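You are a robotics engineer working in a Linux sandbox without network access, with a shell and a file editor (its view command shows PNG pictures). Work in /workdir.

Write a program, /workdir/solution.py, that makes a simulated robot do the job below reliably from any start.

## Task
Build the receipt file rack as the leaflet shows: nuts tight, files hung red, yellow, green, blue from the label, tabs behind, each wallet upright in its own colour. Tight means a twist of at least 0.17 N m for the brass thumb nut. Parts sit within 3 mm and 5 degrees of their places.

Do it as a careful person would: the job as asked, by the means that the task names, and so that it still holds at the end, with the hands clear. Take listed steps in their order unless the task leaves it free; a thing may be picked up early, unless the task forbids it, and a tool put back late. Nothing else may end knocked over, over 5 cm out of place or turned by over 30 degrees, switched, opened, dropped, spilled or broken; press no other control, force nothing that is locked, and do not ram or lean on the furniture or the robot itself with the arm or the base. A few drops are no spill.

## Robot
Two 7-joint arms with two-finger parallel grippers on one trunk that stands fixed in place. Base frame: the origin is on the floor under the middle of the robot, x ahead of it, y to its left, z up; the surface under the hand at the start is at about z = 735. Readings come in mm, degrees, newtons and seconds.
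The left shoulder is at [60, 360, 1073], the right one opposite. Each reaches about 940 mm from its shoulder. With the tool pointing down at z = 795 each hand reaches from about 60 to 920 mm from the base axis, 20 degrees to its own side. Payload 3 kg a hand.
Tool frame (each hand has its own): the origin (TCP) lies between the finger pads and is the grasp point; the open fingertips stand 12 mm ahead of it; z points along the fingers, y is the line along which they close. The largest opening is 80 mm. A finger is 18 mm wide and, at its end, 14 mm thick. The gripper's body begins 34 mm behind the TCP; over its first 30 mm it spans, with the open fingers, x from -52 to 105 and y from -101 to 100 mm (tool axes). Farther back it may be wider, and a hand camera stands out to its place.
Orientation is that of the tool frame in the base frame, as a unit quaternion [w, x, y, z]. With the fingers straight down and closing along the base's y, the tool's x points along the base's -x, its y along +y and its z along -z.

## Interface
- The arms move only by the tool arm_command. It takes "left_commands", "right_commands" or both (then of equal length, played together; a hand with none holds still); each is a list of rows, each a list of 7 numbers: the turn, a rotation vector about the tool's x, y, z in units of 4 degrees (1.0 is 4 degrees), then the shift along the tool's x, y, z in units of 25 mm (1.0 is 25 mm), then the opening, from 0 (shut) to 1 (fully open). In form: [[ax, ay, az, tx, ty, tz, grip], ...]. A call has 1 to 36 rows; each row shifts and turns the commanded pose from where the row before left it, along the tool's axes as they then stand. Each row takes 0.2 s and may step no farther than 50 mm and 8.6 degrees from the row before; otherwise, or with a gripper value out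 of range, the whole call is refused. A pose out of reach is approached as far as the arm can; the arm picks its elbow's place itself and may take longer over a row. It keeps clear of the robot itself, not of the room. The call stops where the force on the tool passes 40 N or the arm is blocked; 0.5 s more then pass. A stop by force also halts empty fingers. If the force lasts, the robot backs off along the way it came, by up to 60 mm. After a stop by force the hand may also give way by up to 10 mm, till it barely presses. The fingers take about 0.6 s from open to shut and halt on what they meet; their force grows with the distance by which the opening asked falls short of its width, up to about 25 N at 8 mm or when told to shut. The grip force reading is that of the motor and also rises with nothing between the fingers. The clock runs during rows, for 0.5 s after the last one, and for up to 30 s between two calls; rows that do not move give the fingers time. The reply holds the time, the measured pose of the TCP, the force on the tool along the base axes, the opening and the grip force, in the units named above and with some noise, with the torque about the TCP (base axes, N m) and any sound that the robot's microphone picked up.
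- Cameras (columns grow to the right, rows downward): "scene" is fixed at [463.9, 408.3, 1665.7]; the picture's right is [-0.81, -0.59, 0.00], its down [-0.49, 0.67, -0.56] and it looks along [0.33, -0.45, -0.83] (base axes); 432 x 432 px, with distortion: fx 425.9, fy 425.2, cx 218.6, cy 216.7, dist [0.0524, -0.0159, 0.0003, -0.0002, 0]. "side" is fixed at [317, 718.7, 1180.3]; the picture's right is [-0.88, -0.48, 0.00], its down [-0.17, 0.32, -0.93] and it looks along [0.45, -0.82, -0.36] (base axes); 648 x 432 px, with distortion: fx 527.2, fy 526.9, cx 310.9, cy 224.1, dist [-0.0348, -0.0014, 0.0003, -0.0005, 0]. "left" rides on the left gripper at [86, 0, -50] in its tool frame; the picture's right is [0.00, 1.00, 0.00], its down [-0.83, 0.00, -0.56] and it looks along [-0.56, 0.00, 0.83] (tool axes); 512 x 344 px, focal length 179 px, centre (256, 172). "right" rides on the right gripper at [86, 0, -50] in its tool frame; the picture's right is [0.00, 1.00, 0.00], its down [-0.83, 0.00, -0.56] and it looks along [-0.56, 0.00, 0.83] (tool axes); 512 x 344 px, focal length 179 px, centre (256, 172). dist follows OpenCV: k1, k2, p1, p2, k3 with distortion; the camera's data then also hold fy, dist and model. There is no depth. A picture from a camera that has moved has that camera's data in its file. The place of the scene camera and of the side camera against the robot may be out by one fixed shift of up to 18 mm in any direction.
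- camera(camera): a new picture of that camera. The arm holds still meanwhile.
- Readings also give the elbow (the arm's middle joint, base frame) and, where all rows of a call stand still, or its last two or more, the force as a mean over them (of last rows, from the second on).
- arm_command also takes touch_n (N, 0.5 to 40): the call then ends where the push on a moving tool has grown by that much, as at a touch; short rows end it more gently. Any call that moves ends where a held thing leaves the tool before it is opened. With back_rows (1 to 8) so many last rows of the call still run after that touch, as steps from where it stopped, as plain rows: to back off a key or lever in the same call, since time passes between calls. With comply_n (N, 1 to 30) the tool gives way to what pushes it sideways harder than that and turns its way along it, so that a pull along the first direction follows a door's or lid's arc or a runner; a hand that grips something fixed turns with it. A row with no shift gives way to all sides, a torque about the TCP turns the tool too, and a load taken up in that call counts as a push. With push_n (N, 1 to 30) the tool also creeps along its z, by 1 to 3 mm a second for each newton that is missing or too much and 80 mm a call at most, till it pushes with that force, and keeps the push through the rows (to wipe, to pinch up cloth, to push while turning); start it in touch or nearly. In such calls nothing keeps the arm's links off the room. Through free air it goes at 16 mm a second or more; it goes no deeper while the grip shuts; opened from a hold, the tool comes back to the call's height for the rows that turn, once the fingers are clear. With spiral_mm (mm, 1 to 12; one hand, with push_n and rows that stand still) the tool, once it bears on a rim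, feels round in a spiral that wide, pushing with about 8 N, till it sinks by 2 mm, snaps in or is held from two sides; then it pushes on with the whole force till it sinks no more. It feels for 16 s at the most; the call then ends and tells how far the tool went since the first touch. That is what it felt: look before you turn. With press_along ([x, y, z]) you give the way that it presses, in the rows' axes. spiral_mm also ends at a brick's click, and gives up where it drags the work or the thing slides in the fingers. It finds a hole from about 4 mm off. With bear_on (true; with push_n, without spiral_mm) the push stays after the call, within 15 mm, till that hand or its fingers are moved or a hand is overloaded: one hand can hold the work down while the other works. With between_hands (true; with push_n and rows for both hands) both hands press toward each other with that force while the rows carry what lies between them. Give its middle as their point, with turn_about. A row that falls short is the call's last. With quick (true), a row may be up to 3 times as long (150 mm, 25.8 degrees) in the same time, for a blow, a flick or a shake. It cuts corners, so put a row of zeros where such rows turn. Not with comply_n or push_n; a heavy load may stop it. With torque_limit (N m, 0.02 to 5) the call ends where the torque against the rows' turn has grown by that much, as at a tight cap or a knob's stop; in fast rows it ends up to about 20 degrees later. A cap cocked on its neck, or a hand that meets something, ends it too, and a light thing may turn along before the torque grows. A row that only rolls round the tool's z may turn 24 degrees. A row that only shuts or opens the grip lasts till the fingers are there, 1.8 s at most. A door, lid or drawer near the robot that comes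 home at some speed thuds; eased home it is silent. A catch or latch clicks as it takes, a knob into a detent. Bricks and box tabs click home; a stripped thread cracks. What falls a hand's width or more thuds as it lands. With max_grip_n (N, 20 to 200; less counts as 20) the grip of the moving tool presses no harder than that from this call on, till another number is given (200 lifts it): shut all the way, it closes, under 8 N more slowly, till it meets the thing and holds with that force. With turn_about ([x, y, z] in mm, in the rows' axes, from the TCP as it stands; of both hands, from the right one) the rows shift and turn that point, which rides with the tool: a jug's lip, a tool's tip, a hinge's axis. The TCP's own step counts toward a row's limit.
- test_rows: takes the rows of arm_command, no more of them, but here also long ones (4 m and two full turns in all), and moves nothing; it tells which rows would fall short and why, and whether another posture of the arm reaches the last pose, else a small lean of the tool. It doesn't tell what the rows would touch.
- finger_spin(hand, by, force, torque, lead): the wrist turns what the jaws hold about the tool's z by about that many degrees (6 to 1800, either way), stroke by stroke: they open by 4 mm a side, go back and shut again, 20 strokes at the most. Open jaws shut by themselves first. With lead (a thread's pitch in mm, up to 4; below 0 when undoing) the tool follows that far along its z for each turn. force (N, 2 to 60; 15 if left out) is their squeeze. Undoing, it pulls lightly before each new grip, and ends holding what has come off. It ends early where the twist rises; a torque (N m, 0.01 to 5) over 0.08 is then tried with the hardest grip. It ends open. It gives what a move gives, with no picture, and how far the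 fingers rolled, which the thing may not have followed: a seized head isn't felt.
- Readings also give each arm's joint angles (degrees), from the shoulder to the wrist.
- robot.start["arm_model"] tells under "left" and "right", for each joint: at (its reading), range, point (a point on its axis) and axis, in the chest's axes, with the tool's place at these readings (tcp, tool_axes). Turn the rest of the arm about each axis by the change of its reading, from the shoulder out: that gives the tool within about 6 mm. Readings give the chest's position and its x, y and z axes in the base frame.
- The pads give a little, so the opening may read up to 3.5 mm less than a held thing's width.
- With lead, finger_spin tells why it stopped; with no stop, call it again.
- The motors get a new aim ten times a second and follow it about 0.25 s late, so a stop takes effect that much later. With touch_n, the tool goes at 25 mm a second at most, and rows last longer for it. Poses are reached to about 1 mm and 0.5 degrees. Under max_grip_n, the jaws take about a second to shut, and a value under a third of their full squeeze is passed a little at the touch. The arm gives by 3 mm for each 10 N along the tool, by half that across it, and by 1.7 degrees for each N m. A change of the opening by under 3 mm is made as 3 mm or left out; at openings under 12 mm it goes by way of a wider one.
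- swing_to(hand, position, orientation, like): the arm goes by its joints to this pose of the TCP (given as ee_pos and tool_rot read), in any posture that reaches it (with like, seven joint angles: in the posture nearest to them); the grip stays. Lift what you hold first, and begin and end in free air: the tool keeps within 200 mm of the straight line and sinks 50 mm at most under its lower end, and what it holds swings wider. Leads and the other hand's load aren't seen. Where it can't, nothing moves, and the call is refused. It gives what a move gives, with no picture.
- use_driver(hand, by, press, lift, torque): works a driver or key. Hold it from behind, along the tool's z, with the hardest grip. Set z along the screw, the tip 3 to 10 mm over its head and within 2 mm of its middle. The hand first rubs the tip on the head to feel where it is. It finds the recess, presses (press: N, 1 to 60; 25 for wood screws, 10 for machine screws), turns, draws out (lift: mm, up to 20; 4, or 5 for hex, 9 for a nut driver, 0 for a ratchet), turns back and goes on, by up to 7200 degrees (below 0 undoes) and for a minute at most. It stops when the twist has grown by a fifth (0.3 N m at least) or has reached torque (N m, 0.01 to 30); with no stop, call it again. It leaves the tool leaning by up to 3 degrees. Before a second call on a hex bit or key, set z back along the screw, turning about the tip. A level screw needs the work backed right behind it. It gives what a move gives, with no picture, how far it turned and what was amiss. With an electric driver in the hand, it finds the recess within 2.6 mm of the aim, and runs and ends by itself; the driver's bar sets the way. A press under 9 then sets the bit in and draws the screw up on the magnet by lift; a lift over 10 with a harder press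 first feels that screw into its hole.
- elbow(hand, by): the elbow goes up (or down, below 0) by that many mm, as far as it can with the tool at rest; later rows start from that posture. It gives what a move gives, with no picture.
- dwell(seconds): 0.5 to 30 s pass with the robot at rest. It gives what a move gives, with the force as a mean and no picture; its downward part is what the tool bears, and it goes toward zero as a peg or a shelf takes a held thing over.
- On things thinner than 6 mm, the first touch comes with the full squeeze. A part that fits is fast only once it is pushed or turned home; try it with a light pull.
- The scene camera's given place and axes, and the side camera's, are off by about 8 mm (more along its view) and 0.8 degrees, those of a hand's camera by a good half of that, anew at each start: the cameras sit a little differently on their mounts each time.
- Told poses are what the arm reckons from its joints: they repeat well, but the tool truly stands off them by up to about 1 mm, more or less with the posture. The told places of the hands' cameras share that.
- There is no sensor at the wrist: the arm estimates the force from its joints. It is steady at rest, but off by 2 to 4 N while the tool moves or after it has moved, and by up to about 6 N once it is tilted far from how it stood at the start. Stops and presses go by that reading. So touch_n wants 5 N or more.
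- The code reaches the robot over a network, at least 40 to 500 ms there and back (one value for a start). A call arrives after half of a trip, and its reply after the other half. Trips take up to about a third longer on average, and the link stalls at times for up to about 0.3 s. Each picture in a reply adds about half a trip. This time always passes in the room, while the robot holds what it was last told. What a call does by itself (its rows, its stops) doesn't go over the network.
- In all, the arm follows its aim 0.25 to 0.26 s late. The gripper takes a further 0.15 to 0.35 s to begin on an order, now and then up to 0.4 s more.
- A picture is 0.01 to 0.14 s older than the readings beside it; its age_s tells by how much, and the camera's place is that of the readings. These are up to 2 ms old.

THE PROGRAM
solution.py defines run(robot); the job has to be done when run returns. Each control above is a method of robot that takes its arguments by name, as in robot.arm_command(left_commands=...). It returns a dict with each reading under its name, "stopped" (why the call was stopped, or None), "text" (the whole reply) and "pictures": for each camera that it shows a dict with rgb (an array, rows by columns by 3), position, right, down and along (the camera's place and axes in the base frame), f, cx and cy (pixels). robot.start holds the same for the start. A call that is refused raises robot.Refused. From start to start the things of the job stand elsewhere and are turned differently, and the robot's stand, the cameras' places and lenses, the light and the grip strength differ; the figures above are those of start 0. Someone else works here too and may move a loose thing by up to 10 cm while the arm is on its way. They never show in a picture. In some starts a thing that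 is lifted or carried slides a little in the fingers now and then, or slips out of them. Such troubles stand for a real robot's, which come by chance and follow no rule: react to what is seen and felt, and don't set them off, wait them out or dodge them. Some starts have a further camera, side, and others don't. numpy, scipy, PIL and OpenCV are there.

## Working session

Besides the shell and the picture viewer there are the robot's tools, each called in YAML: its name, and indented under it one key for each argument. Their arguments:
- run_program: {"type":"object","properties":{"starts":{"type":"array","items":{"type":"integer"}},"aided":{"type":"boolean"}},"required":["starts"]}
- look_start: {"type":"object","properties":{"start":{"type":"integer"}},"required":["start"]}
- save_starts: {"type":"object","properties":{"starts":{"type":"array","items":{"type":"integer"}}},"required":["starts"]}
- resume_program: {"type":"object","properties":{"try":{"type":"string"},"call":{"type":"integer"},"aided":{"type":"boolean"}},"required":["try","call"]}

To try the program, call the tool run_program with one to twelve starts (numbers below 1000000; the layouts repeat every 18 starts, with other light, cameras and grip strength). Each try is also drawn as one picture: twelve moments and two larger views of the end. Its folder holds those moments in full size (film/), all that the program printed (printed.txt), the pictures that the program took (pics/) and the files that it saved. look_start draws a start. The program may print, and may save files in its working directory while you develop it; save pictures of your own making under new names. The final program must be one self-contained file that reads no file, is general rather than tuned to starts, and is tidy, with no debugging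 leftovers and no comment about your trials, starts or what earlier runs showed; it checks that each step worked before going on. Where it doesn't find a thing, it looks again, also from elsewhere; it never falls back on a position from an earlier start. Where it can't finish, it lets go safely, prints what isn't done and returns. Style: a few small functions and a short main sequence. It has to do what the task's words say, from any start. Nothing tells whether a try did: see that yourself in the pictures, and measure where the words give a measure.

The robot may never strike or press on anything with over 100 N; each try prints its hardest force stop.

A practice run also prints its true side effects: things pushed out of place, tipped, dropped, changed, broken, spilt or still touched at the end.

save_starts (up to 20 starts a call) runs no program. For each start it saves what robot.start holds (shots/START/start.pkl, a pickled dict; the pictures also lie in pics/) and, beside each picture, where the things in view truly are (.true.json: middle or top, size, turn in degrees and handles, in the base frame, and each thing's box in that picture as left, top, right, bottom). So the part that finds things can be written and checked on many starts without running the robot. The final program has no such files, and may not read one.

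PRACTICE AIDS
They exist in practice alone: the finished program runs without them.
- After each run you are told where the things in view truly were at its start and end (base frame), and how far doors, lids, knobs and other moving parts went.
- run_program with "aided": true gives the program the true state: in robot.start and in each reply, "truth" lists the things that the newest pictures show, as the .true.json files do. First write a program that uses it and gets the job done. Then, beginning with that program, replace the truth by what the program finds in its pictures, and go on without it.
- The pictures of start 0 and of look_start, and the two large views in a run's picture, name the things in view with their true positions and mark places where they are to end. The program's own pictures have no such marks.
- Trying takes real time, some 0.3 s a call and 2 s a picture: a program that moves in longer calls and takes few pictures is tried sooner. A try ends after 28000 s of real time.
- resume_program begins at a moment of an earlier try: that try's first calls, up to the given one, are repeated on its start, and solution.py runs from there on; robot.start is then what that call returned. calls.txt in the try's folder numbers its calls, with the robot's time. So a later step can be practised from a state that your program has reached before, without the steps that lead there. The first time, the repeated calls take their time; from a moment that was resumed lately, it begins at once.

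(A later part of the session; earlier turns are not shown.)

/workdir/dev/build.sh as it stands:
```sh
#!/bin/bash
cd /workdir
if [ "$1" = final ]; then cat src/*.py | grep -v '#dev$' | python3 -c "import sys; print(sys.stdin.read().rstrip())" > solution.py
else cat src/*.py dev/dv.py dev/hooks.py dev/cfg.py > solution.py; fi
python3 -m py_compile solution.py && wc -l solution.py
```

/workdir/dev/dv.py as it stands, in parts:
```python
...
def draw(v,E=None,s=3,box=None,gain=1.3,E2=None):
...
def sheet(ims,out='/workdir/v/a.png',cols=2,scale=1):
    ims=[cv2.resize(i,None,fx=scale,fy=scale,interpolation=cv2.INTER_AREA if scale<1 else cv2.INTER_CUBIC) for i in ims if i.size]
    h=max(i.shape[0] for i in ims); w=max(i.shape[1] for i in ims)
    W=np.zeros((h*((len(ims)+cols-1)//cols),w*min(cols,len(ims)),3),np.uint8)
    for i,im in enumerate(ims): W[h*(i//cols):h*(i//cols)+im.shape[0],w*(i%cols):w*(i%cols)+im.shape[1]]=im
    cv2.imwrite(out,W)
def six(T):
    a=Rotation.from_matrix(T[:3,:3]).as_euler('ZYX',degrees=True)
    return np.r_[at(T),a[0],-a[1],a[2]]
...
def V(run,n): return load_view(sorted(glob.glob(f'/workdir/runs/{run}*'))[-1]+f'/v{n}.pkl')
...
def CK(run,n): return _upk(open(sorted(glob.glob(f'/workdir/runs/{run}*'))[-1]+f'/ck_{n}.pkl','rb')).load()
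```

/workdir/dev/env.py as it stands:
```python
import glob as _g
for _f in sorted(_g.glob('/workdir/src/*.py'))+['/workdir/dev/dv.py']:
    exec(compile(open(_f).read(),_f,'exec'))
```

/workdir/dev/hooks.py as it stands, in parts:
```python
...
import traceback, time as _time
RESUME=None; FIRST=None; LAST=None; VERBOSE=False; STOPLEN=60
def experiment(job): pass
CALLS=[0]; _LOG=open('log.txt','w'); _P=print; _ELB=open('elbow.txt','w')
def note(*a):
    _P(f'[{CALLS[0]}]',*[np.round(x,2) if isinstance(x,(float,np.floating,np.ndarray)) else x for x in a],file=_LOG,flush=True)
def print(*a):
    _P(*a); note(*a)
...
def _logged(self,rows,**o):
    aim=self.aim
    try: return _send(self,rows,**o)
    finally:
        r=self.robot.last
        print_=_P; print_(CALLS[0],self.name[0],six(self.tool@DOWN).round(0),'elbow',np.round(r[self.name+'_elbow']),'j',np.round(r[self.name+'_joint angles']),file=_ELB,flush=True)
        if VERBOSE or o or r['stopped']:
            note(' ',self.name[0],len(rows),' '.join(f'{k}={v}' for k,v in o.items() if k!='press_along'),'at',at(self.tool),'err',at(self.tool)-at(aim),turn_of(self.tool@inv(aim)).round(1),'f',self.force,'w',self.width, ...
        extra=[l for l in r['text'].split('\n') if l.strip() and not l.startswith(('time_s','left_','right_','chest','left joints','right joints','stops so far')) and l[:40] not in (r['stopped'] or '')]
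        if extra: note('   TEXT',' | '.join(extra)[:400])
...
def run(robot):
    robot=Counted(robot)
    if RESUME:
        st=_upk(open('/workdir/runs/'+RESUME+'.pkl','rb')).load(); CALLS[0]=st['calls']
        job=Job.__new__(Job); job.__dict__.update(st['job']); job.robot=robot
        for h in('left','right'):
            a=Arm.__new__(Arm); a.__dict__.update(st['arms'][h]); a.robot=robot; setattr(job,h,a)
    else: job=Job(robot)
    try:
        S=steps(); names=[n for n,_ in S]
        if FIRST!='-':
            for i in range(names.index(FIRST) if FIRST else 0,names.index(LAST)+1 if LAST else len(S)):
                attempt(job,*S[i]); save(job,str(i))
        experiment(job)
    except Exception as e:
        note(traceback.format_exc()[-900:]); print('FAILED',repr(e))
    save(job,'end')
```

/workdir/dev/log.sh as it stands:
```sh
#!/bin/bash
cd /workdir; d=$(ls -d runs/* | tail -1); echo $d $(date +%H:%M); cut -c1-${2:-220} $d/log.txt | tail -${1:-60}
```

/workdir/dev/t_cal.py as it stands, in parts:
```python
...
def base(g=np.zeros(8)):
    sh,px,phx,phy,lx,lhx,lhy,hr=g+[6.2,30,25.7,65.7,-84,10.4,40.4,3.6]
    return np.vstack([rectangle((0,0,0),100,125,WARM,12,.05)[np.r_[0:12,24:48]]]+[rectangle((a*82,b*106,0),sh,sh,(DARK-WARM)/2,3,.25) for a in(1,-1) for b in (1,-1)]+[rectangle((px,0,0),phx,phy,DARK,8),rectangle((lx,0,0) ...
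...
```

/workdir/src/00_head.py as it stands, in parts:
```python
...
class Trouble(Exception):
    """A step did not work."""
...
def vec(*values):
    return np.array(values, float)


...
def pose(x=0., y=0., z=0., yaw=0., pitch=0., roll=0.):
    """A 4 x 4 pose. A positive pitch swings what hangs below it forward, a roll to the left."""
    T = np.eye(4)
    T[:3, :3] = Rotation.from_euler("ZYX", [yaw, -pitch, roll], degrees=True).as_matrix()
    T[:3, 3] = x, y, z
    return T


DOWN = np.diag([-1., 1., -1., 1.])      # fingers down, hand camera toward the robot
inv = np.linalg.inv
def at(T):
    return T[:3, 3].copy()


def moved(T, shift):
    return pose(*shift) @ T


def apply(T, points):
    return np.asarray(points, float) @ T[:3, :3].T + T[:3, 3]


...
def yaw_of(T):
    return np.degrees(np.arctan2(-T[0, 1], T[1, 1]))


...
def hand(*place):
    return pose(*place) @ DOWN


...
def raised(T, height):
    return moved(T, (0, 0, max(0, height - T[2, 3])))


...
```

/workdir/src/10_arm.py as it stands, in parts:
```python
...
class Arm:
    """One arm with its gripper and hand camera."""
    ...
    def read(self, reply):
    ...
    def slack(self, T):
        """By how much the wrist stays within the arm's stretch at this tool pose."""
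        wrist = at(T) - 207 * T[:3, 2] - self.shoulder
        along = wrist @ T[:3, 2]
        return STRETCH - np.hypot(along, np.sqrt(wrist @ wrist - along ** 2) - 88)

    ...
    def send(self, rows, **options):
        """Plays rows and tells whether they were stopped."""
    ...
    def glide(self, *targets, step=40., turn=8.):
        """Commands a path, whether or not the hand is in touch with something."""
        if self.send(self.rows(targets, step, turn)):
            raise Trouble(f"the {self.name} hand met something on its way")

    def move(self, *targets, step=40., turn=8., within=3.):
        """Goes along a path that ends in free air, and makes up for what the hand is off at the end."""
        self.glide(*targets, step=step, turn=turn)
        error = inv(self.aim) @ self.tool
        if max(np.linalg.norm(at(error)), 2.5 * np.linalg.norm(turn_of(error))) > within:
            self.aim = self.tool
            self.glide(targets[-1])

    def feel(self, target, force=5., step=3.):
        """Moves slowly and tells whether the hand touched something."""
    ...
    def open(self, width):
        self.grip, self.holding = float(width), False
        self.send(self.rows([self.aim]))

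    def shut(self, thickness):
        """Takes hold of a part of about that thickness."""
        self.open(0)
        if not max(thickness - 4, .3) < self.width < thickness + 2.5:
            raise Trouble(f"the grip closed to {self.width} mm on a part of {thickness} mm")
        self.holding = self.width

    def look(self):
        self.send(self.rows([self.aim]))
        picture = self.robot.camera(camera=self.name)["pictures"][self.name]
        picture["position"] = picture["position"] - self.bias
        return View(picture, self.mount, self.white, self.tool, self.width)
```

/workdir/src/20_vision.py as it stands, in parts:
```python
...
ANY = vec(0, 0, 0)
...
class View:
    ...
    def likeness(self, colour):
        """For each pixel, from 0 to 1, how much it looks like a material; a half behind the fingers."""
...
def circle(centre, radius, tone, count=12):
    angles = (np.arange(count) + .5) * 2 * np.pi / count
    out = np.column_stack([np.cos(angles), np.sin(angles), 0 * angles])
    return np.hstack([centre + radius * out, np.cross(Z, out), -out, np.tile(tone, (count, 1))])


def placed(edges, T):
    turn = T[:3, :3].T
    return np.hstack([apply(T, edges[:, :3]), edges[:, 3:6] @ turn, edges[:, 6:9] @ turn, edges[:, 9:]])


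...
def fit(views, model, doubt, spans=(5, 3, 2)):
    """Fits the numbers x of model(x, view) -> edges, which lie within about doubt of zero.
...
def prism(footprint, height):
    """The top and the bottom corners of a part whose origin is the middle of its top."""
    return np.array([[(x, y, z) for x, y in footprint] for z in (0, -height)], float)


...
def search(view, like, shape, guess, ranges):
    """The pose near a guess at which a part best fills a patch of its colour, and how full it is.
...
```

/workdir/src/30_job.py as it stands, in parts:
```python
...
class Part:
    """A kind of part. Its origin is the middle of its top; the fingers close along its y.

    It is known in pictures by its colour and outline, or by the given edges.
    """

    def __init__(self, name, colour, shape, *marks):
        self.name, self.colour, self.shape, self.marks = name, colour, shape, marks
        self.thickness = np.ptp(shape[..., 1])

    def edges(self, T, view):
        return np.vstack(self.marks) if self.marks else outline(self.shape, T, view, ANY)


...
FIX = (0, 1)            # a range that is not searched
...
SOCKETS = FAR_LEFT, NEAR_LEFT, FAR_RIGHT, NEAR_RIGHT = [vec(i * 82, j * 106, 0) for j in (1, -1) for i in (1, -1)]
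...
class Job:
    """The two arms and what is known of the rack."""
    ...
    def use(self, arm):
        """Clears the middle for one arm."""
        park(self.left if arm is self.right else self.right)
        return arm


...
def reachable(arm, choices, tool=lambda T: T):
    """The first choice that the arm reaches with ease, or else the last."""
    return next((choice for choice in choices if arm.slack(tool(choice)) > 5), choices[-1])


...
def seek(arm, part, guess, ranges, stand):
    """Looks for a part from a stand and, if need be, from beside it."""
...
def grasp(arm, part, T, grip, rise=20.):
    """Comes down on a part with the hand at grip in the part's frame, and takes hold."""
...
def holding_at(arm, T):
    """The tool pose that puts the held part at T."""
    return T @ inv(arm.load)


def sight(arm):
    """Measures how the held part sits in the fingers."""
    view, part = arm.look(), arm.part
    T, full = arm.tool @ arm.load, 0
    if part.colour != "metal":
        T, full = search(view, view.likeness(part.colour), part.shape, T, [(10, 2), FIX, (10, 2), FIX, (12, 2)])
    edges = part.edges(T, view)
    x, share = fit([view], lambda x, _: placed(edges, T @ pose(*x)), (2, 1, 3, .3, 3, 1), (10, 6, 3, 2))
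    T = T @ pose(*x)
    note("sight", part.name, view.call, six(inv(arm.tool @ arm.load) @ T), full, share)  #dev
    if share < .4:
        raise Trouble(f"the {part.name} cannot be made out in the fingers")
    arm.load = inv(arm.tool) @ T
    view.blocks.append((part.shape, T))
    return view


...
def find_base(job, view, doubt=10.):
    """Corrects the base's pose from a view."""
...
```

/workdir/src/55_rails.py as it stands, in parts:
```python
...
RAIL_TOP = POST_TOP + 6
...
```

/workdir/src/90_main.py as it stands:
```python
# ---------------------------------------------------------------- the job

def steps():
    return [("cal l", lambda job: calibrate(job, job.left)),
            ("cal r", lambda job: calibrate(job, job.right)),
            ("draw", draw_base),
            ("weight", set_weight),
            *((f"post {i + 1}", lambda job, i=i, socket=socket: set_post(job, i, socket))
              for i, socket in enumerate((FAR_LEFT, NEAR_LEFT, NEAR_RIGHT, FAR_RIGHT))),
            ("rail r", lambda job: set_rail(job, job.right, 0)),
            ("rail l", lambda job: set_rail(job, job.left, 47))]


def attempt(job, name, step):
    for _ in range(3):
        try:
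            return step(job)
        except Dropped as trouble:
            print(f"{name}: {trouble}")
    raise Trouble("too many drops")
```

View /workdir/v/a.png

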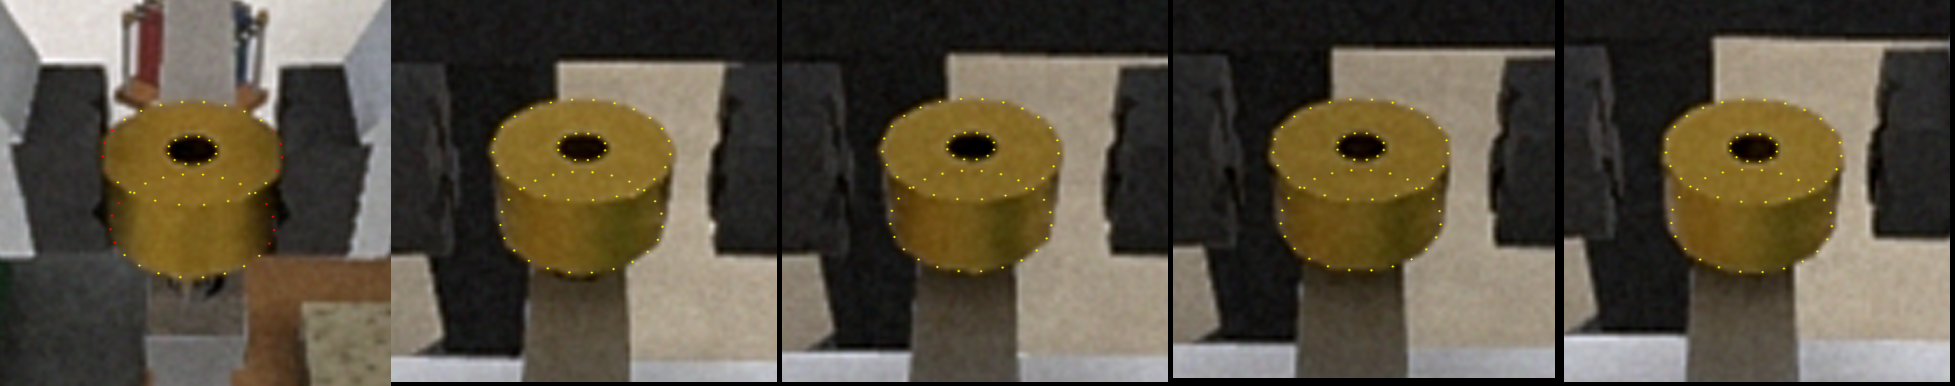

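```bash
cd /workdir; python3 - <<'E'
p='/workdir/dev/hooks.py'
s=open(p).read()
s=s.replace("RESUME=None;","RESUME=None; AT=None;")
s=s.replace("    else: job=Job(robot)","""        if AT:
            CALLS[0]=AT
            for a in (job.left,job.right): a.read(robot.start); a.aim=a.tool; a.grip=a.width; a.holding=False
    else: job=Job(robot)""")
s=s.replace("'f',self.force,'w'","'f',self.force,'t',self.torque,'w'")
open(p,'w').write(s)
E
cat > dev/cfg.py <<'E'
RESUME='022_start3/ck_on'; AT=272; FIRST='-'
def experiment(job):
    A=job.left; note(six(A.tool@DOWN),job.robot.start['left_joint angles'])
    N=job.base@pose(*NEAR_LEFT+(0,0,157))
    A.grip=36.
    A.move(moved(A.aim,(0,0,10)))
    r=job.robot.last
    for k in range(12): 
        if yaw_of(A.aim)>40 and yaw_of(A.aim)<70: break
        A.send([[0,0,5,0,0,0,36/80]]); A.aim=A.tool
    for s in range(3):
        A.move(N@hand(0,0,0,50),within=1)
        A.shut(22); note('shut',A.torque,job.robot.last['left_grasp_force'])
        for a in range(45,-55,-5):
            A.glide(N@hand(0,0,0,a))
            note(a,round(yaw_of(A.tool),1),A.torque,A.force,job.robot.last['text'].count('heard'))
        A.open(36); note('open',A.torque)
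        if s==0: continue
        break
    A.look()
E
dev/build.sh dev
```

```text
947 solution.py
```

resume_program:
  try: "022_start3"
  call: 272
  aided: true

```text
start 3: the program ran to its end; ended at 539 s after 7 calls; force stops 0; side effects: none; picture: runs/023_start3/film.png
truly, at the start (base frame, mm): granite weight middle [672.0, -371.0, 759.0], turned -108.0 degrees; square post middle [720.0, -168.0, 826.0], turned -90.0 degrees; square post middle [775.0, -168.0, 826.0], turned -90.0 degrees; square post middle [830.0, -168.0, 826.0], turned -90.0 degrees; square post middle [885.0, -168.0, 826.0], turned -90.0 degrees; file rail middle [610.0, 14.0, 755.0], turned -90.0 degrees; file rail middle [657.0, 14.0, 755.0], turned -90.0 degrees; red receipt file middle [795.0, 287.0, 817.0], turned 0.0 degrees; red paper wallet middle [810.0, -283.0, 812.0], turned 0.0 degrees; yellow receipt file middle [795.0, 419.0, 817.0], turned 0.0 degrees; yellow paper wallet middle [810.0, -387.0, 812.0], turned 0.0 degrees; green receipt file middle [795.0, 221.0, 817.0], turned 0.0 degrees; green paper wallet middle [810.0, -231.0, 812.0], turned 0.0 degrees; blue receipt file middle [795.0, 353.0, 817.0], turned 0.0 degrees; blue paper wallet middle [810.0, -335.0, 812.0], turned 0.0 degrees; brass thumb nut middle [630.0, 379.0, 751.0], turned -90.0 degrees
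truly, at the end (base frame, mm): granite weight middle [802.0, 13.0, 765.0], turned -90.0 degrees; square post middle [853.0, 119.0, 832.0], turned -90.0 degrees; square post middle [690.0, 119.0, 832.0], turned -93.0 degrees; square post middle [690.0, -93.0, 832.0], turned -90.0 degrees; square post middle [854.0, -93.0, 832.0], turned -90.0 degrees; file rail middle [773.0, -93.0, 905.0], turned 180.0 degrees; file rail middle [771.0, 118.0, 905.0], turned 0.0 degrees; red receipt file middle [795.0, 287.0, 817.0], turned 0.0 degrees; red paper wallet middle [810.0, -283.0, 812.0], turned 0.0 degrees; yellow receipt file middle [795.0, 419.0, 817.0], turned 0.0 degrees; yellow paper wallet middle [810.0, -387.0, 812.0], turned 0.0 degrees; green receipt file middle [795.0, 221.0, 817.0], turned 0.0 degrees; green paper wallet middle [810.0, -231.0, 812.0], turned 0.0 degrees; blue receipt file middle [795.0, 353.0, 817.0], turned 0.0 degrees; blue paper wallet middle [810.0, -335.0, 812.0], turned 0.0 degrees; brass thumb nut middle [630.0, 379.0, 751.0], turned -90.0 degrees
FAILED Trouble('the left arm cannot reach that far')
```

```bash
cd /workdir; dev/log.sh 60 300; head -8 runs/023*/elbow.txt
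```

```text
runs/023_start3 21:50
[272] [690.5  119.   923.67 179.77   0.12  -0.34] [-7.0, 35.9, 33.2, 96.0, -23.3, 55.3, -145.5]
[278]    TEXT left hand out of reach, approached as far as the arm can: row 1 (row 1: joint 7 at its end (1 is at the shoulder); short by 0.0 mm and 15.0 degrees)
[278] Traceback (most recent call last):
  File "solution.py", line 924, in run
    experiment(job)
    ~~~~~~~~~~^^^^^
  File "solution.py", line 937, in experiment
    A.send([[0,0,5,0,0,0,36/80]]); A.aim=A.tool
    ~~~~~~^^^^^^^^^^^^^^^^^^^^^^^
  File "solution.py", line 887, in _logged
    try: return _send(self,rows,**o)
                ~~~~~^^^^^^^^^^^^^^^
  File "solution.py", line 147, in send
    raise Trouble(f"the {self.name} arm cannot reach that far")
<run_path>.Trouble: the left arm cannot reach that far

[278] FAILED Trouble('the left arm cannot reach that far')
[279] == checkpoint end call 279 t 538.7
273 l [690. 119. 934. 180.   0.  -0.] elbow [ 302.  345. 1292.] j [  -7.   35.   34.   96.  -23.   56. -146.]
274 l [690. 119. 933. 159.   0.  -0.] elbow [ 305.  352. 1288.] j [ -10.   36.   37.   95.  -26.   57. -165.]
275 l [690. 119. 934. 139.   0.  -0.] elbow [ 308.  360. 1286.] j [ -12.   37.   40.   95.  -28.   58. -183.]
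276 l [691. 119. 934. 119.   0.   0.] elbow [ 312.  368. 1281.] j [ -15.   39.   44.   95.  -31.   59. -202.]
277 l [690. 118. 934. 100.   1.   0.] elbow [ 345.  438. 1213.] j [ -31.   59.   72.   92.  -59.   74. -208.]
278 l [690. 120. 934.  94.   0.   0.] elbow [ 365.  468. 1116.] j [ -34.   83.   92.   91.  -83.   93. -209.]
279 r [ 480. -350. 1034.    0.    0.   -0.] elbow [  34. -417. 1393.] j [ 29. -22. -27. 145. -12.  55.  11.]
```

```bash
cd /workdir; sed -i 's/\[\[0,0,5,0/[[0,0,-5,0/' dev/cfg.py; dev/build.sh dev
```

```text
947 solution.py
```

resume_program:
  try: "022_start3"
  call: 272
  aided: true

```text
start 3: the program ran to its end; ended at 593 s after 63 calls; force stops 0; side effects: none; picture: runs/024_start3/film.png
truly, at the start (base frame, mm): granite weight middle [672.0, -371.0, 759.0], turned -108.0 degrees; square post middle [720.0, -168.0, 826.0], turned -90.0 degrees; square post middle [775.0, -168.0, 826.0], turned -90.0 degrees; square post middle [830.0, -168.0, 826.0], turned -90.0 degrees; square post middle [885.0, -168.0, 826.0], turned -90.0 degrees; file rail middle [610.0, 14.0, 755.0], turned -90.0 degrees; file rail middle [657.0, 14.0, 755.0], turned -90.0 degrees; red receipt file middle [795.0, 287.0, 817.0], turned 0.0 degrees; red paper wallet middle [810.0, -283.0, 812.0], turned 0.0 degrees; yellow receipt file middle [795.0, 419.0, 817.0], turned 0.0 degrees; yellow paper wallet middle [810.0, -387.0, 812.0], turned 0.0 degrees; green receipt file middle [795.0, 221.0, 817.0], turned 0.0 degrees; green paper wallet middle [810.0, -231.0, 812.0], turned 0.0 degrees; blue receipt file middle [795.0, 353.0, 817.0], turned 0.0 degrees; blue paper wallet middle [810.0, -335.0, 812.0], turned 0.0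 degrees; brass thumb nut middle [630.0, 379.0, 751.0], turned -90.0 degrees
truly, at the end (base frame, mm): granite weight middle [802.0, 12.0, 765.0], turned -90.0 degrees; square post middle [854.0, 119.0, 832.0], turned -90.0 degrees; square post middle [690.0, 119.0, 832.0], turned -91.0 degrees; square post middle [690.0, -93.0, 832.0], turned -90.0 degrees; square post middle [854.0, -93.0, 832.0], turned -90.0 degrees; file rail middle [773.0, -93.0, 905.0], turned 180.0 degrees; file rail middle [771.0, 119.0, 905.0], turned 1.0 degrees; red receipt file middle [795.0, 287.0, 817.0], turned 0.0 degrees; red paper wallet middle [810.0, -283.0, 812.0], turned 0.0 degrees; yellow receipt file middle [795.0, 419.0, 817.0], turned 0.0 degrees; yellow paper wallet middle [810.0, -387.0, 812.0], turned 0.0 degrees; green receipt file middle [795.0, 221.0, 817.0], turned 0.0 degrees; green paper wallet middle [810.0, -231.0, 812.0], turned 0.0 degrees; blue receipt file middle [795.0, 353.0, 817.0], turned 0.0 degrees; blue paper wallet middle [810.0, -335.0, 812.0], turned 0.0 degrees; brass thumb nut middle [630.0, 379.0, 751.0], turned -90.0 degrees
```

```bash
cd /workdir; dev/log.sh 60 300
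```

```text
runs/024_start3 21:53
[272] [690.5  119.   923.67 179.77   0.12  -0.34] [-7.0, 35.9, 33.2, 96.0, -23.3, 55.3, -145.5]
[288] shut [-0.01  0.15 -0.08] 43.5
[289] 45 45.2 [ 0.04  0.13 -0.04] [ 0.5 -0.6  1. ] 0
[290] 40 40.2 [-0.02  0.1   0.  ] [ 0.  -0.8  1.1] 0
[291] 35 35.0 [0.05 0.2  0.01] [-1.   0.  -1.2] 0
[292] 30 30.1 [0.04 0.05 0.03] [-0.7 -1.1 -1.2] 0
[293] 25 25.4 [-0.15  0.13  0.15] [0.1 0.2 0.7] 0
[294] 20 20.6 [0.   0.15 0.15] [-0.5 -0.7 -1. ] 0
[295] 15 15.5 [0.2  0.14 0.23] [-0.2 -1.9  0.2] 0
[296] 10 10.8 [0.03 0.21 0.24] [ 0.3  0.1 -0.3] 0
[297] 5 5.5 [0.12 0.27 0.09] [ 1.6 -0.5 -0.3] 0
[298] 0 0.3 [0.13 0.13 0.02] [ 0.9 -1.1 -1.6] 0
[299] -5 -4.8 [0.07 0.06 0.  ] [ 0.2 -1.2  0.2] 0
[300] -10 -9.4 [-0.01  0.02  0.14] [ 0.3 -1.1  0. ] 0
[301] -15 -14.3 [0.07 0.18 0.22] [ 1.7 -0.7 -0.3] 0
[302] -20 -19.2 [0.31 0.05 0.21] [ 0.6 -0.5 -1.5] 0
[303] -25 -24.2 [-0.09  0.07  0.19] [0.9 0.8 0.1] 0
[304] -30 -29.3 [-0.06  0.13  0.07] [ 1.2 -0.5 -0.2] 0
[305] -35 -34.7 [-0.15 -0.06  0.07] [-0.6 -0.4 -0.1] 0
[306] -40 -39.9 [-0.06  0.04 -0.05] [ 0.5 -0.7 -1.4] 0
[307] -45 -44.4 [0.02 0.13 0.17] [ 1.  -1.2 -0.4] 0
[308] -50 -49.1 [-0.08  0.11  0.23] [ 0.9  0.6 -0.8] 0
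[309] open [ 0.02  0.12 -0.14]
[311] shut [-0.12  0.04  0.04] 43.6
[312] 45 45.3 [-0.12  0.04  0.2 ] [-0.1 -0.5 -0.3] 0
[313] 40 40.9 [-0.13 -0.04  0.31] [-2.3  0.5 -0.8] 0
[314] 35 35.6 [0.18 0.22 0.33] [-1.4  0.   1.3] 0
[315] 30 30.6 [0.03 0.09 0.21] [ 1.4 -1.1 -2. ] 0
[316] 25 25.4 [-0.04  0.01  0.15] [ 0.3 -0.3  0.3] 0
[317] 20 20.4 [-0.05  0.12  0.03] [ 0.3 -0.1 -0.9] 0
[318] 15 15.3 [-0.05  0.06  0.06] [ 0.3 -0.3 -1. ] 0
[319] 10 10.7 [-0.05  0.17  0.17] [ 1.2 -0.7 -0.3] 0
[320] 5 6.0 [-0.09  0.22  0.27] [ 1.9  1.9 -1.3] 0
[321] 0 0.5 [-0.08  0.03  0.2 ] [-0.4  0.5 -0.9] 0
[322] -5 -4.7 [0.03 0.04 0.18] [ 0.  -0.6 -0.4] 0
[323] -10 -9.6 [0.   0.17 0.13] [ 1.  -0.2 -0.8] 0
[324] -15 -14.7 [0.2  0.15 0.05] [ 1.  -1.8 -0.2] 0
[325] -20 -19.5 [0.14 0.19 0.19] [ 0.9 -0.7 -0.5] 0
[326] -25 -24.2 [0.06 0.17 0.33] [ 0.6 -0.9 -0.4] 0
[327] -30 -29.5 [0.12 0.09 0.24] [ 0.6 -0.4 -0.4] 0
[328] -35 -34.4 [0.02 0.13 0.19] [ 0.9 -0.6  0. ] 0
[329] -40 -39.9 [0.02 0.14 0.1 ] [ 1.3  0.1 -1. ] 0
[330] -45 -44.6 [-0.11  0.05  0.03] [ 0.5  0.2 -0.5] 0
[331] -50 -49.3 [0.06 0.24 0.19] [ 2.1 -1.2  0.4] 0
[332] open [ 0.09  0.25 -0.06]
[335] == checkpoint end call 335 t 593.3
```

```bash
cd /workdir
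cat > /tmp/t.py <<'E'
exec(open('/workdir/dev/env.py').read())
class A: pass
for side in (1,-1):
    a=A(); a.shoulder=vec(60,side*360,1073)
    for yb in (-86,-36,14,64):
        for xr in (82,-82):
            P=vec(772.6+xr,yb+side*106,925)
            h=np.degrees(np.arctan2(P[1]-a.shoulder[1],P[0]-60))
            out=[]
            for p in (0,10,15,20,25,28,32):
                ok=[t for t in range(0,91,2) if Arm.slack(a,hand(*P,h+t,p))>6]
                out.append((p,max(ok) if ok else None))
            print(side,yb,xr,round(h),round(np.hypot(*(P-a.shoulder)[:2])),out)
E
python3 /tmp/t.py | grep -v " -82 "
```

```text
1 -86 82 -23 864 [(0, None), (10, None), (15, None), (20, 14), (25, 36), (28, 42), (32, 48)]
1 -36 82 -20 846 [(0, None), (10, None), (15, 24), (20, 44), (25, 54), (28, 58), (32, 60)]
1 14 82 -17 830 [(0, None), (10, 28), (15, 52), (20, 62), (25, 66), (28, 68), (32, 70)]
1 64 82 -13 817 [(0, None), (10, 58), (15, 68), (20, 72), (25, 74), (28, 76), (32, 76)]
-1 -86 82 12 812 [(0, None), (10, 66), (15, 74), (20, 76), (25, 78), (28, 78), (32, 80)]
-1 -36 82 15 824 [(0, None), (10, 44), (15, 60), (20, 66), (25, 70), (28, 72), (32, 72)]
-1 14 82 19 839 [(0, None), (10, None), (15, 40), (20, 52), (25, 60), (28, 62), (32, 64)]
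-1 64 82 22 856 [(0, None), (10, None), (15, None), (20, 32), (25, 44), (28, 50), (32, 54)]
```

```bash
cd /workdir; python3 - <<'E'
p='/workdir/src/30_job.py'
s=open(p).read()
s=s.replace('''    It is known in pictures by its colour and outline, or by the given edges.
    """

    def __init__(self, name, colour, shape, *marks):
        self.name, self.colour, self.shape, self.marks = name, colour, shape, marks
''','''    It is known in pictures by its colour and outline, or by the given edges. Its play is how far
    it is looked for in the fingers: along its x, along its z and in pitch.
    """

    def __init__(self, name, colour, shape, *marks, play=(10, 10, 12)):
        self.name, self.colour, self.shape, self.marks, self.play = name, colour, shape, marks, play
''')
s=s.replace('''    T, full = arm.tool @ arm.load, 0
    if part.colour != "metal":
        T, full = search(view, view.likeness(part.colour), part.shape, T, [(10, 2), FIX, (10, 2), FIX, (12, 2)])
    edges = part.edges(T, view)
    x, share = fit([view], lambda x, _: placed(edges, T @ pose(*x)), (2, 1, 3, .3, 3, 1), (10, 6, 3, 2))
''','''    T, full, (along, down, pitch) = arm.tool @ arm.load, 0, part.play
    if part.colour != "metal":
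        T, full = search(view, view.likeness(part.colour), part.shape, T, [(along, 2), FIX, (down, 2), FIX, (pitch, 2)])
    edges = part.edges(T, view)
    x, share = fit([view], lambda x, _: placed(edges, T @ pose(*x)), (along / 5, 1, down / 3, .3, pitch / 4, 1),
                   (10, 6, 3, 2) if part.colour == "metal" else (4, 3, 2))
''')
open(p,'w').write(s)
p='/workdir/src/90_main.py'
s=open(p).read()
s=s.replace("""job.left, 47))]""","""job.left, 47)),
            *((f"nut {i + 1}", lambda job, socket=socket: set_nut(job, socket))
              for i, socket in enumerate(SOCKETS))]""")
open(p,'w').write(s)
E
cat > src/60_nuts.py <<'E'
# ---------------------------------------------------------------- nuts

NUT = Part("nut", "brass", prism(circle(0, 11, ANY, 24)[:, :2], 10.5), play=(.4, 8, .9))
NUT_SEAT = RAIL_TOP + 14        # top of a tight nut
THREAD = 6.2                    # length of the thread that a nut runs down, at 1 mm a turn
LEAN = 25.                      # pitch of the hand with which the far nuts are within reach


def nut_grip(yaw=0., pitch=LEAN):
    return hand(0, 0, 2.5, yaw, pitch)


def take_nut(arm, T, ranges):
    arm.grip = 36.
    arm.move(raised(arm.aim, 960), hand(590, T[1, 3], 960))
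    T = seek(arm, NUT, T, ranges, hand(590, T[1, 3], 930))
    T = seek(arm, NUT, T, [(10, 2), (10, 2), FIX, FIX, FIX], moved(T @ nut_grip(), (0, 0, 60)))
    grasp(arm, NUT, pose(*at(T)), nut_grip())


def fetch_nut(job, arm):
    """The nuts lie on the left. For the right arm, the left one puts a nut down between the rests."""
    take_nut(job.use(job.left), job.kit @ pose(-170, 290, -8), [(40, 4), (130, 4), FIX, FIX, FIX])
    if arm is job.right:
        T = job.kit @ pose(-170, 0, -8)
        job.left.glide(moved(job.left.aim, (0, 0, 25)), holding_at(job.left, moved(T, (0, 0, 25))),
                       holding_at(job.left, moved(T, (0, 0, 10))), step=25)
        job.left.feel(holding_at(job.left, moved(T, (0, 0, -3))))
        job.left.open(36)
        take_nut(job.use(arm), T, [(20, 4), (20, 4), FIX, FIX, FIX])
    arm.glide(raised(arm.aim, 960), step=30)


def wrench(job, arm, socket, height, share, pitch):
    """The hand on a nut at that height, at a share from 1 to -1 of the widest stroke that it reaches."""
    point = apply(job.base, socket + (0, 0, height))
    heading = np.degrees(np.arctan2(*(point - arm.shoulder)[1::-1]))
    swing = reachable(arm, range(60 if pitch else 90, 19, -2), lambda swing: pose(*point) @ nut_grip(heading + swing, pitch))
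    return pose(*point) @ nut_grip(heading + share * swing, pitch)


def stroke(arm, end, back):
    """Grips, turns to the end pose, lets go and turns back; all about the upright through the nut."""
    rows, turn = [], 8.5 if end[2, 2] > -.99 else 20
    for grip, target in ((0., arm.aim), (0., end), (0., end), (32., end), (32., back)):
        arm.grip = grip
        rows += arm.rows([target], turn=turn)
    arm.holding = False
    if arm.send(rows):
        raise Trouble("the hand met something while it turned a nut")


def nut_height(job, arm, socket, height):
    """Measures how high a nut stands on its stud."""
    view = arm.look()
    find_base(job, view, 2)
    T, full = search(view, view.likeness(NUT.colour), NUT.shape, job.base @ pose(*socket + (0, 0, height)),
                     [FIX, (2, 2), (6, 2), FIX, FIX])
    edges = NUT.edges(T, view)
    x, share = fit([view], lambda x, _: placed(edges, T @ pose(*x)), (.08, 1, 1), (3, 2, 1.5))
    note("nut", view.call, at(inv(job.base) @ T @ pose(*x)) - socket, full, share)  #dev
    if full < .6 or share < .4:
        raise Trouble("the nut is not on its stud")
    return at(inv(job.base) @ T @ pose(*x))[2]


def set_nut(job, socket):
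    arm = job.left if socket[1] > 0 else job.right
    fetch_nut(job, arm)
    height, pitch = NUT_SEAT + THREAD, LEAN if socket[0] > 0 else 0
    arm.move(wrench(job, arm, socket, height + 35, 0, LEAN), wrench(job, arm, socket, height + 14, 0, LEAN))
    find_base(job, sight(arm), 2)
    arm.move(wrench(job, arm, socket, height + 5, .8, LEAN), within=1)
    arm.feel(wrench(job, arm, socket, height - 4, .8, LEAN), 5, 2)
    note("nut on", at(inv(job.base) @ arm.tool @ arm.load) - socket)  #dev
    stroke(arm, wrench(job, arm, socket, height - .5, -1, LEAN), wrench(job, arm, socket, height, 1, pitch))
    for _ in range(8):
        height = nut_height(job, arm, socket, height)
        if height < NUT_SEAT + .5:
            break
        for _ in range(5):
            height = max(NUT_SEAT, height - (yaw_of(arm.aim) - yaw_of(wrench(job, arm, socket, height, -1, pitch))) / 360)
            stroke(arm, wrench(job, arm, socket, height, -1, pitch), wrench(job, arm, socket, height, 1, pitch))
    for _ in range(2):  #dev
        arm.shut(22); ts = [arm.torque @ arm.tool[:3, 2]]  #dev
        for share in np.linspace(1, 0, 13)[1:]:  #dev
            arm.glide(wrench(job, arm, socket, height, share, pitch)); ts.append(arm.torque @ arm.tool[:3, 2])  #dev
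        arm.open(32); note("twist", vec(*ts), arm.torque @ arm.tool[:3, 2]); arm.move(wrench(job, arm, socket, height, 1, pitch))  #dev
    nut_height(job, arm, socket, height)
    arm.move(moved(arm.aim, (0, 0, 30)), hand(*at(arm.aim) + (-60, 0, 60), 0, 15))


E
cat > dev/cfg.py <<'E'
RESUME='019_start3/ck_9'; FIRST='nut 1'; LAST='nut 2'; VERBOSE=True
E
dev/build.sh dev
```

```text
1019 solution.py
```

resume_program:
  try: "019_start3"
  call: 243
  aided: true

```text
start 3: the program ran to its end; ended at 393 s after 21 calls; force stops 0; side effects: none; picture: runs/025_start3/film.png
truly, at the start (base frame, mm): granite weight middle [672.0, -371.0, 759.0], turned -108.0 degrees; square post middle [720.0, -168.0, 826.0], turned -90.0 degrees; square post middle [775.0, -168.0, 826.0], turned -90.0 degrees; square post middle [830.0, -168.0, 826.0], turned -90.0 degrees; square post middle [885.0, -168.0, 826.0], turned -90.0 degrees; file rail middle [610.0, 14.0, 755.0], turned -90.0 degrees; file rail middle [657.0, 14.0, 755.0], turned -90.0 degrees; red receipt file middle [795.0, 287.0, 817.0], turned 0.0 degrees; red paper wallet middle [810.0, -283.0, 812.0], turned 0.0 degrees; yellow receipt file middle [795.0, 419.0, 817.0], turned 0.0 degrees; yellow paper wallet middle [810.0, -387.0, 812.0], turned 0.0 degrees; green receipt file middle [795.0, 221.0, 817.0], turned 0.0 degrees; green paper wallet middle [810.0, -231.0, 812.0], turned 0.0 degrees; blue receipt file middle [795.0, 353.0, 817.0], turned 0.0 degrees; blue paper wallet middle [810.0, -335.0, 812.0], turned 0.0 degrees; brass thumb nut middle [630.0, 379.0, 751.0], turned -90.0 degrees
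truly, at the end (base frame, mm): granite weight middle [802.0, 13.0, 765.0], turned -90.0 degrees; square post middle [854.0, 119.0, 832.0], turned -93.0 degrees; square post middle [690.0, 119.0, 832.0], turned -90.0 degrees; square post middle [690.0, -93.0, 832.0], turned -90.0 degrees; square post middle [854.0, -93.0, 832.0], turned -90.0 degrees; file rail middle [773.0, -93.0, 905.0], turned 180.0 degrees; file rail middle [772.0, 118.0, 905.0], turned 0.0 degrees; red receipt file middle [795.0, 287.0, 817.0], turned 0.0 degrees; red paper wallet middle [810.0, -283.0, 812.0], turned 0.0 degrees; yellow receipt file middle [795.0, 419.0, 817.0], turned 0.0 degrees; yellow paper wallet middle [810.0, -387.0, 812.0], turned 0.0 degrees; green receipt file middle [795.0, 221.0, 817.0], turned 0.0 degrees; green paper wallet middle [810.0, -231.0, 812.0], turned 0.0 degrees; blue receipt file middle [795.0, 353.0, 817.0], turned 0.0 degrees; blue paper wallet middle [810.0, -335.0, 812.0], turned 0.0 degrees; brass thumb nut middle [630.0, 379.0, 751.0], turned -90.0 degrees
FAILED Trouble('the nut is not on its stud')
```

```bash
cd /workdir; dev/log.sh 300 190 | grep -v "l [12]  at"
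```

```text
runs/025_start3 21:56
[244]   l 8  at [588.9  302.5  953.87] err [-1.1  -0.7  -6.13] [ 0.  -0.2  0.1] f [1.  0.2 0.2] t [-0.15  0.15 -0.1 ] w 36.0 
[248] locate nut 248 [631.14 320.72 758.     0.17] 0.93 0.89
[249]   l 4  at [630.6  320.9  820.37] err [-0.54  0.18 -0.13] [-0.   0.3 -0.1] f [2.4 1.3 0.1] t [-0.27  0.25 -0.15] w 36.0 
[251] locate nut 251 [630.84 320.68 758.     0.12] 0.97 0.96
[253]   l 4 touch_n=6 at [630.6  320.9  760.27] err [-0.24  0.22 -0.23] [-0.   0.2  0.1] f [ 1.6 -0.3 -0.3] t [-0.11  0.15 -0.1 ] w 36.0 
[255]   l 7  at [630.5  321.5  958.87] err [-0.34  0.82 -1.13] [-0.   0.3 -0.4] f [ 3.1  1.2 -2. ] t [-0.21  0.16 -0.18] w 21.4 
[256]   l 9  at [854.   118.1  943.17] err [-0.49 -0.21 -1.43] [-0.1  0.3 -0.3] f [ 1.8  1.  -0.8] t [-0.21  0.1  -0.07] w 21.1 
[258] sight nut 258 [-0.   -0.26 -2.16  0.    0.04  0.07] 0.85 0.44
[258] base 258 [772.77  12.37 765.9    0.04] 1.0
[259]   l 7  at [854.7  118.1  934.67] err [-0.   -0.33 -0.94] [-0.1  0.2  0.1] f [ 2.1 -0.3 -1.6] t [ 0.    0.15 -0.03] w 21.1 
[260]   l 5 touch_n=5 at [854.4  118.2  930.37] err [-0.3  -0.23  3.76] [-0.   0.1  0. ] f [ 3.1 -0.6 -0.7] t [ 0.07  0.32 -0.02] w 21.1 row 5 (left hand): TOUCH; the commanded pose now lies
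[260] nut on [ -0.18  -0.45 159.81]
[261]   l 31  at [854.7  118.3  930.47] err [-0.   -0.13 -0.14] [ 0.   0.4 -0. ] f [ 2.8 -0.7 -1.7] t [-0.02  0.37 -0.01] w 31.9 
[263] base 263 [773.18  12.63 765.9    0.21] 0.75
[263] nut 263 [ -0.    -0.45 160.1 ] 0.93 0.39
[263] Traceback (most recent call last):
  File "solution.py", line 1014, in run
    attempt(job,*S[i]); save(job,str(i))
    ~~~~~~~^^^^^^^^^^^
  File "solution.py", line 913, in attempt
    return step(job)
  File "solution.py", line 906, in <lambda>
    *((f"nut {i + 1}", lambda job, socket=socket: set_nut(job, socket))
                                                  ~~~~~~~^^^^^^^^^^^^^
  File "solution.py", line 880, in set_nut
    height = nut_height(job, arm, socket, height)
  File "solution.py", line 865, in nut_height
    raise Trouble("the nut is not on its stud")
<run_path>.Trouble: the nut is not on its stud

[263] FAILED Trouble('the nut is not on its stud')
[264]   r 1  at [ 479.95 -349.76 1034.39] err [-0.05  0.24 -5.61] [-0.1 -0.2  0. ] f [-1.1  2.   0.2] t [-0.24 -0.11 -0.05] w 30.0 
[264] == checkpoint end call 264 t 392.7
```

```bash
cd /workdir; cat > /tmp/t.py <<'E'
exec(open('/workdir/dev/env.py').read())
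ims=[]
base=CK('025','end')['job']['base']
for n in (251,258,263):
    v=V('025',n); T=v.tool@inv(nut_grip()) if n==258 else pose(630.8,320.7,758) if n==251 else base@pose(*FAR_LEFT+(0,0,162))
    E=placed(NUT.edges(T,v),T)
    ims.append(draw(v,E,6,30,1.3))
sheet(ims,cols=5,scale=.8)
E
python3 /tmp/t.py
```

```text
(no output)
```

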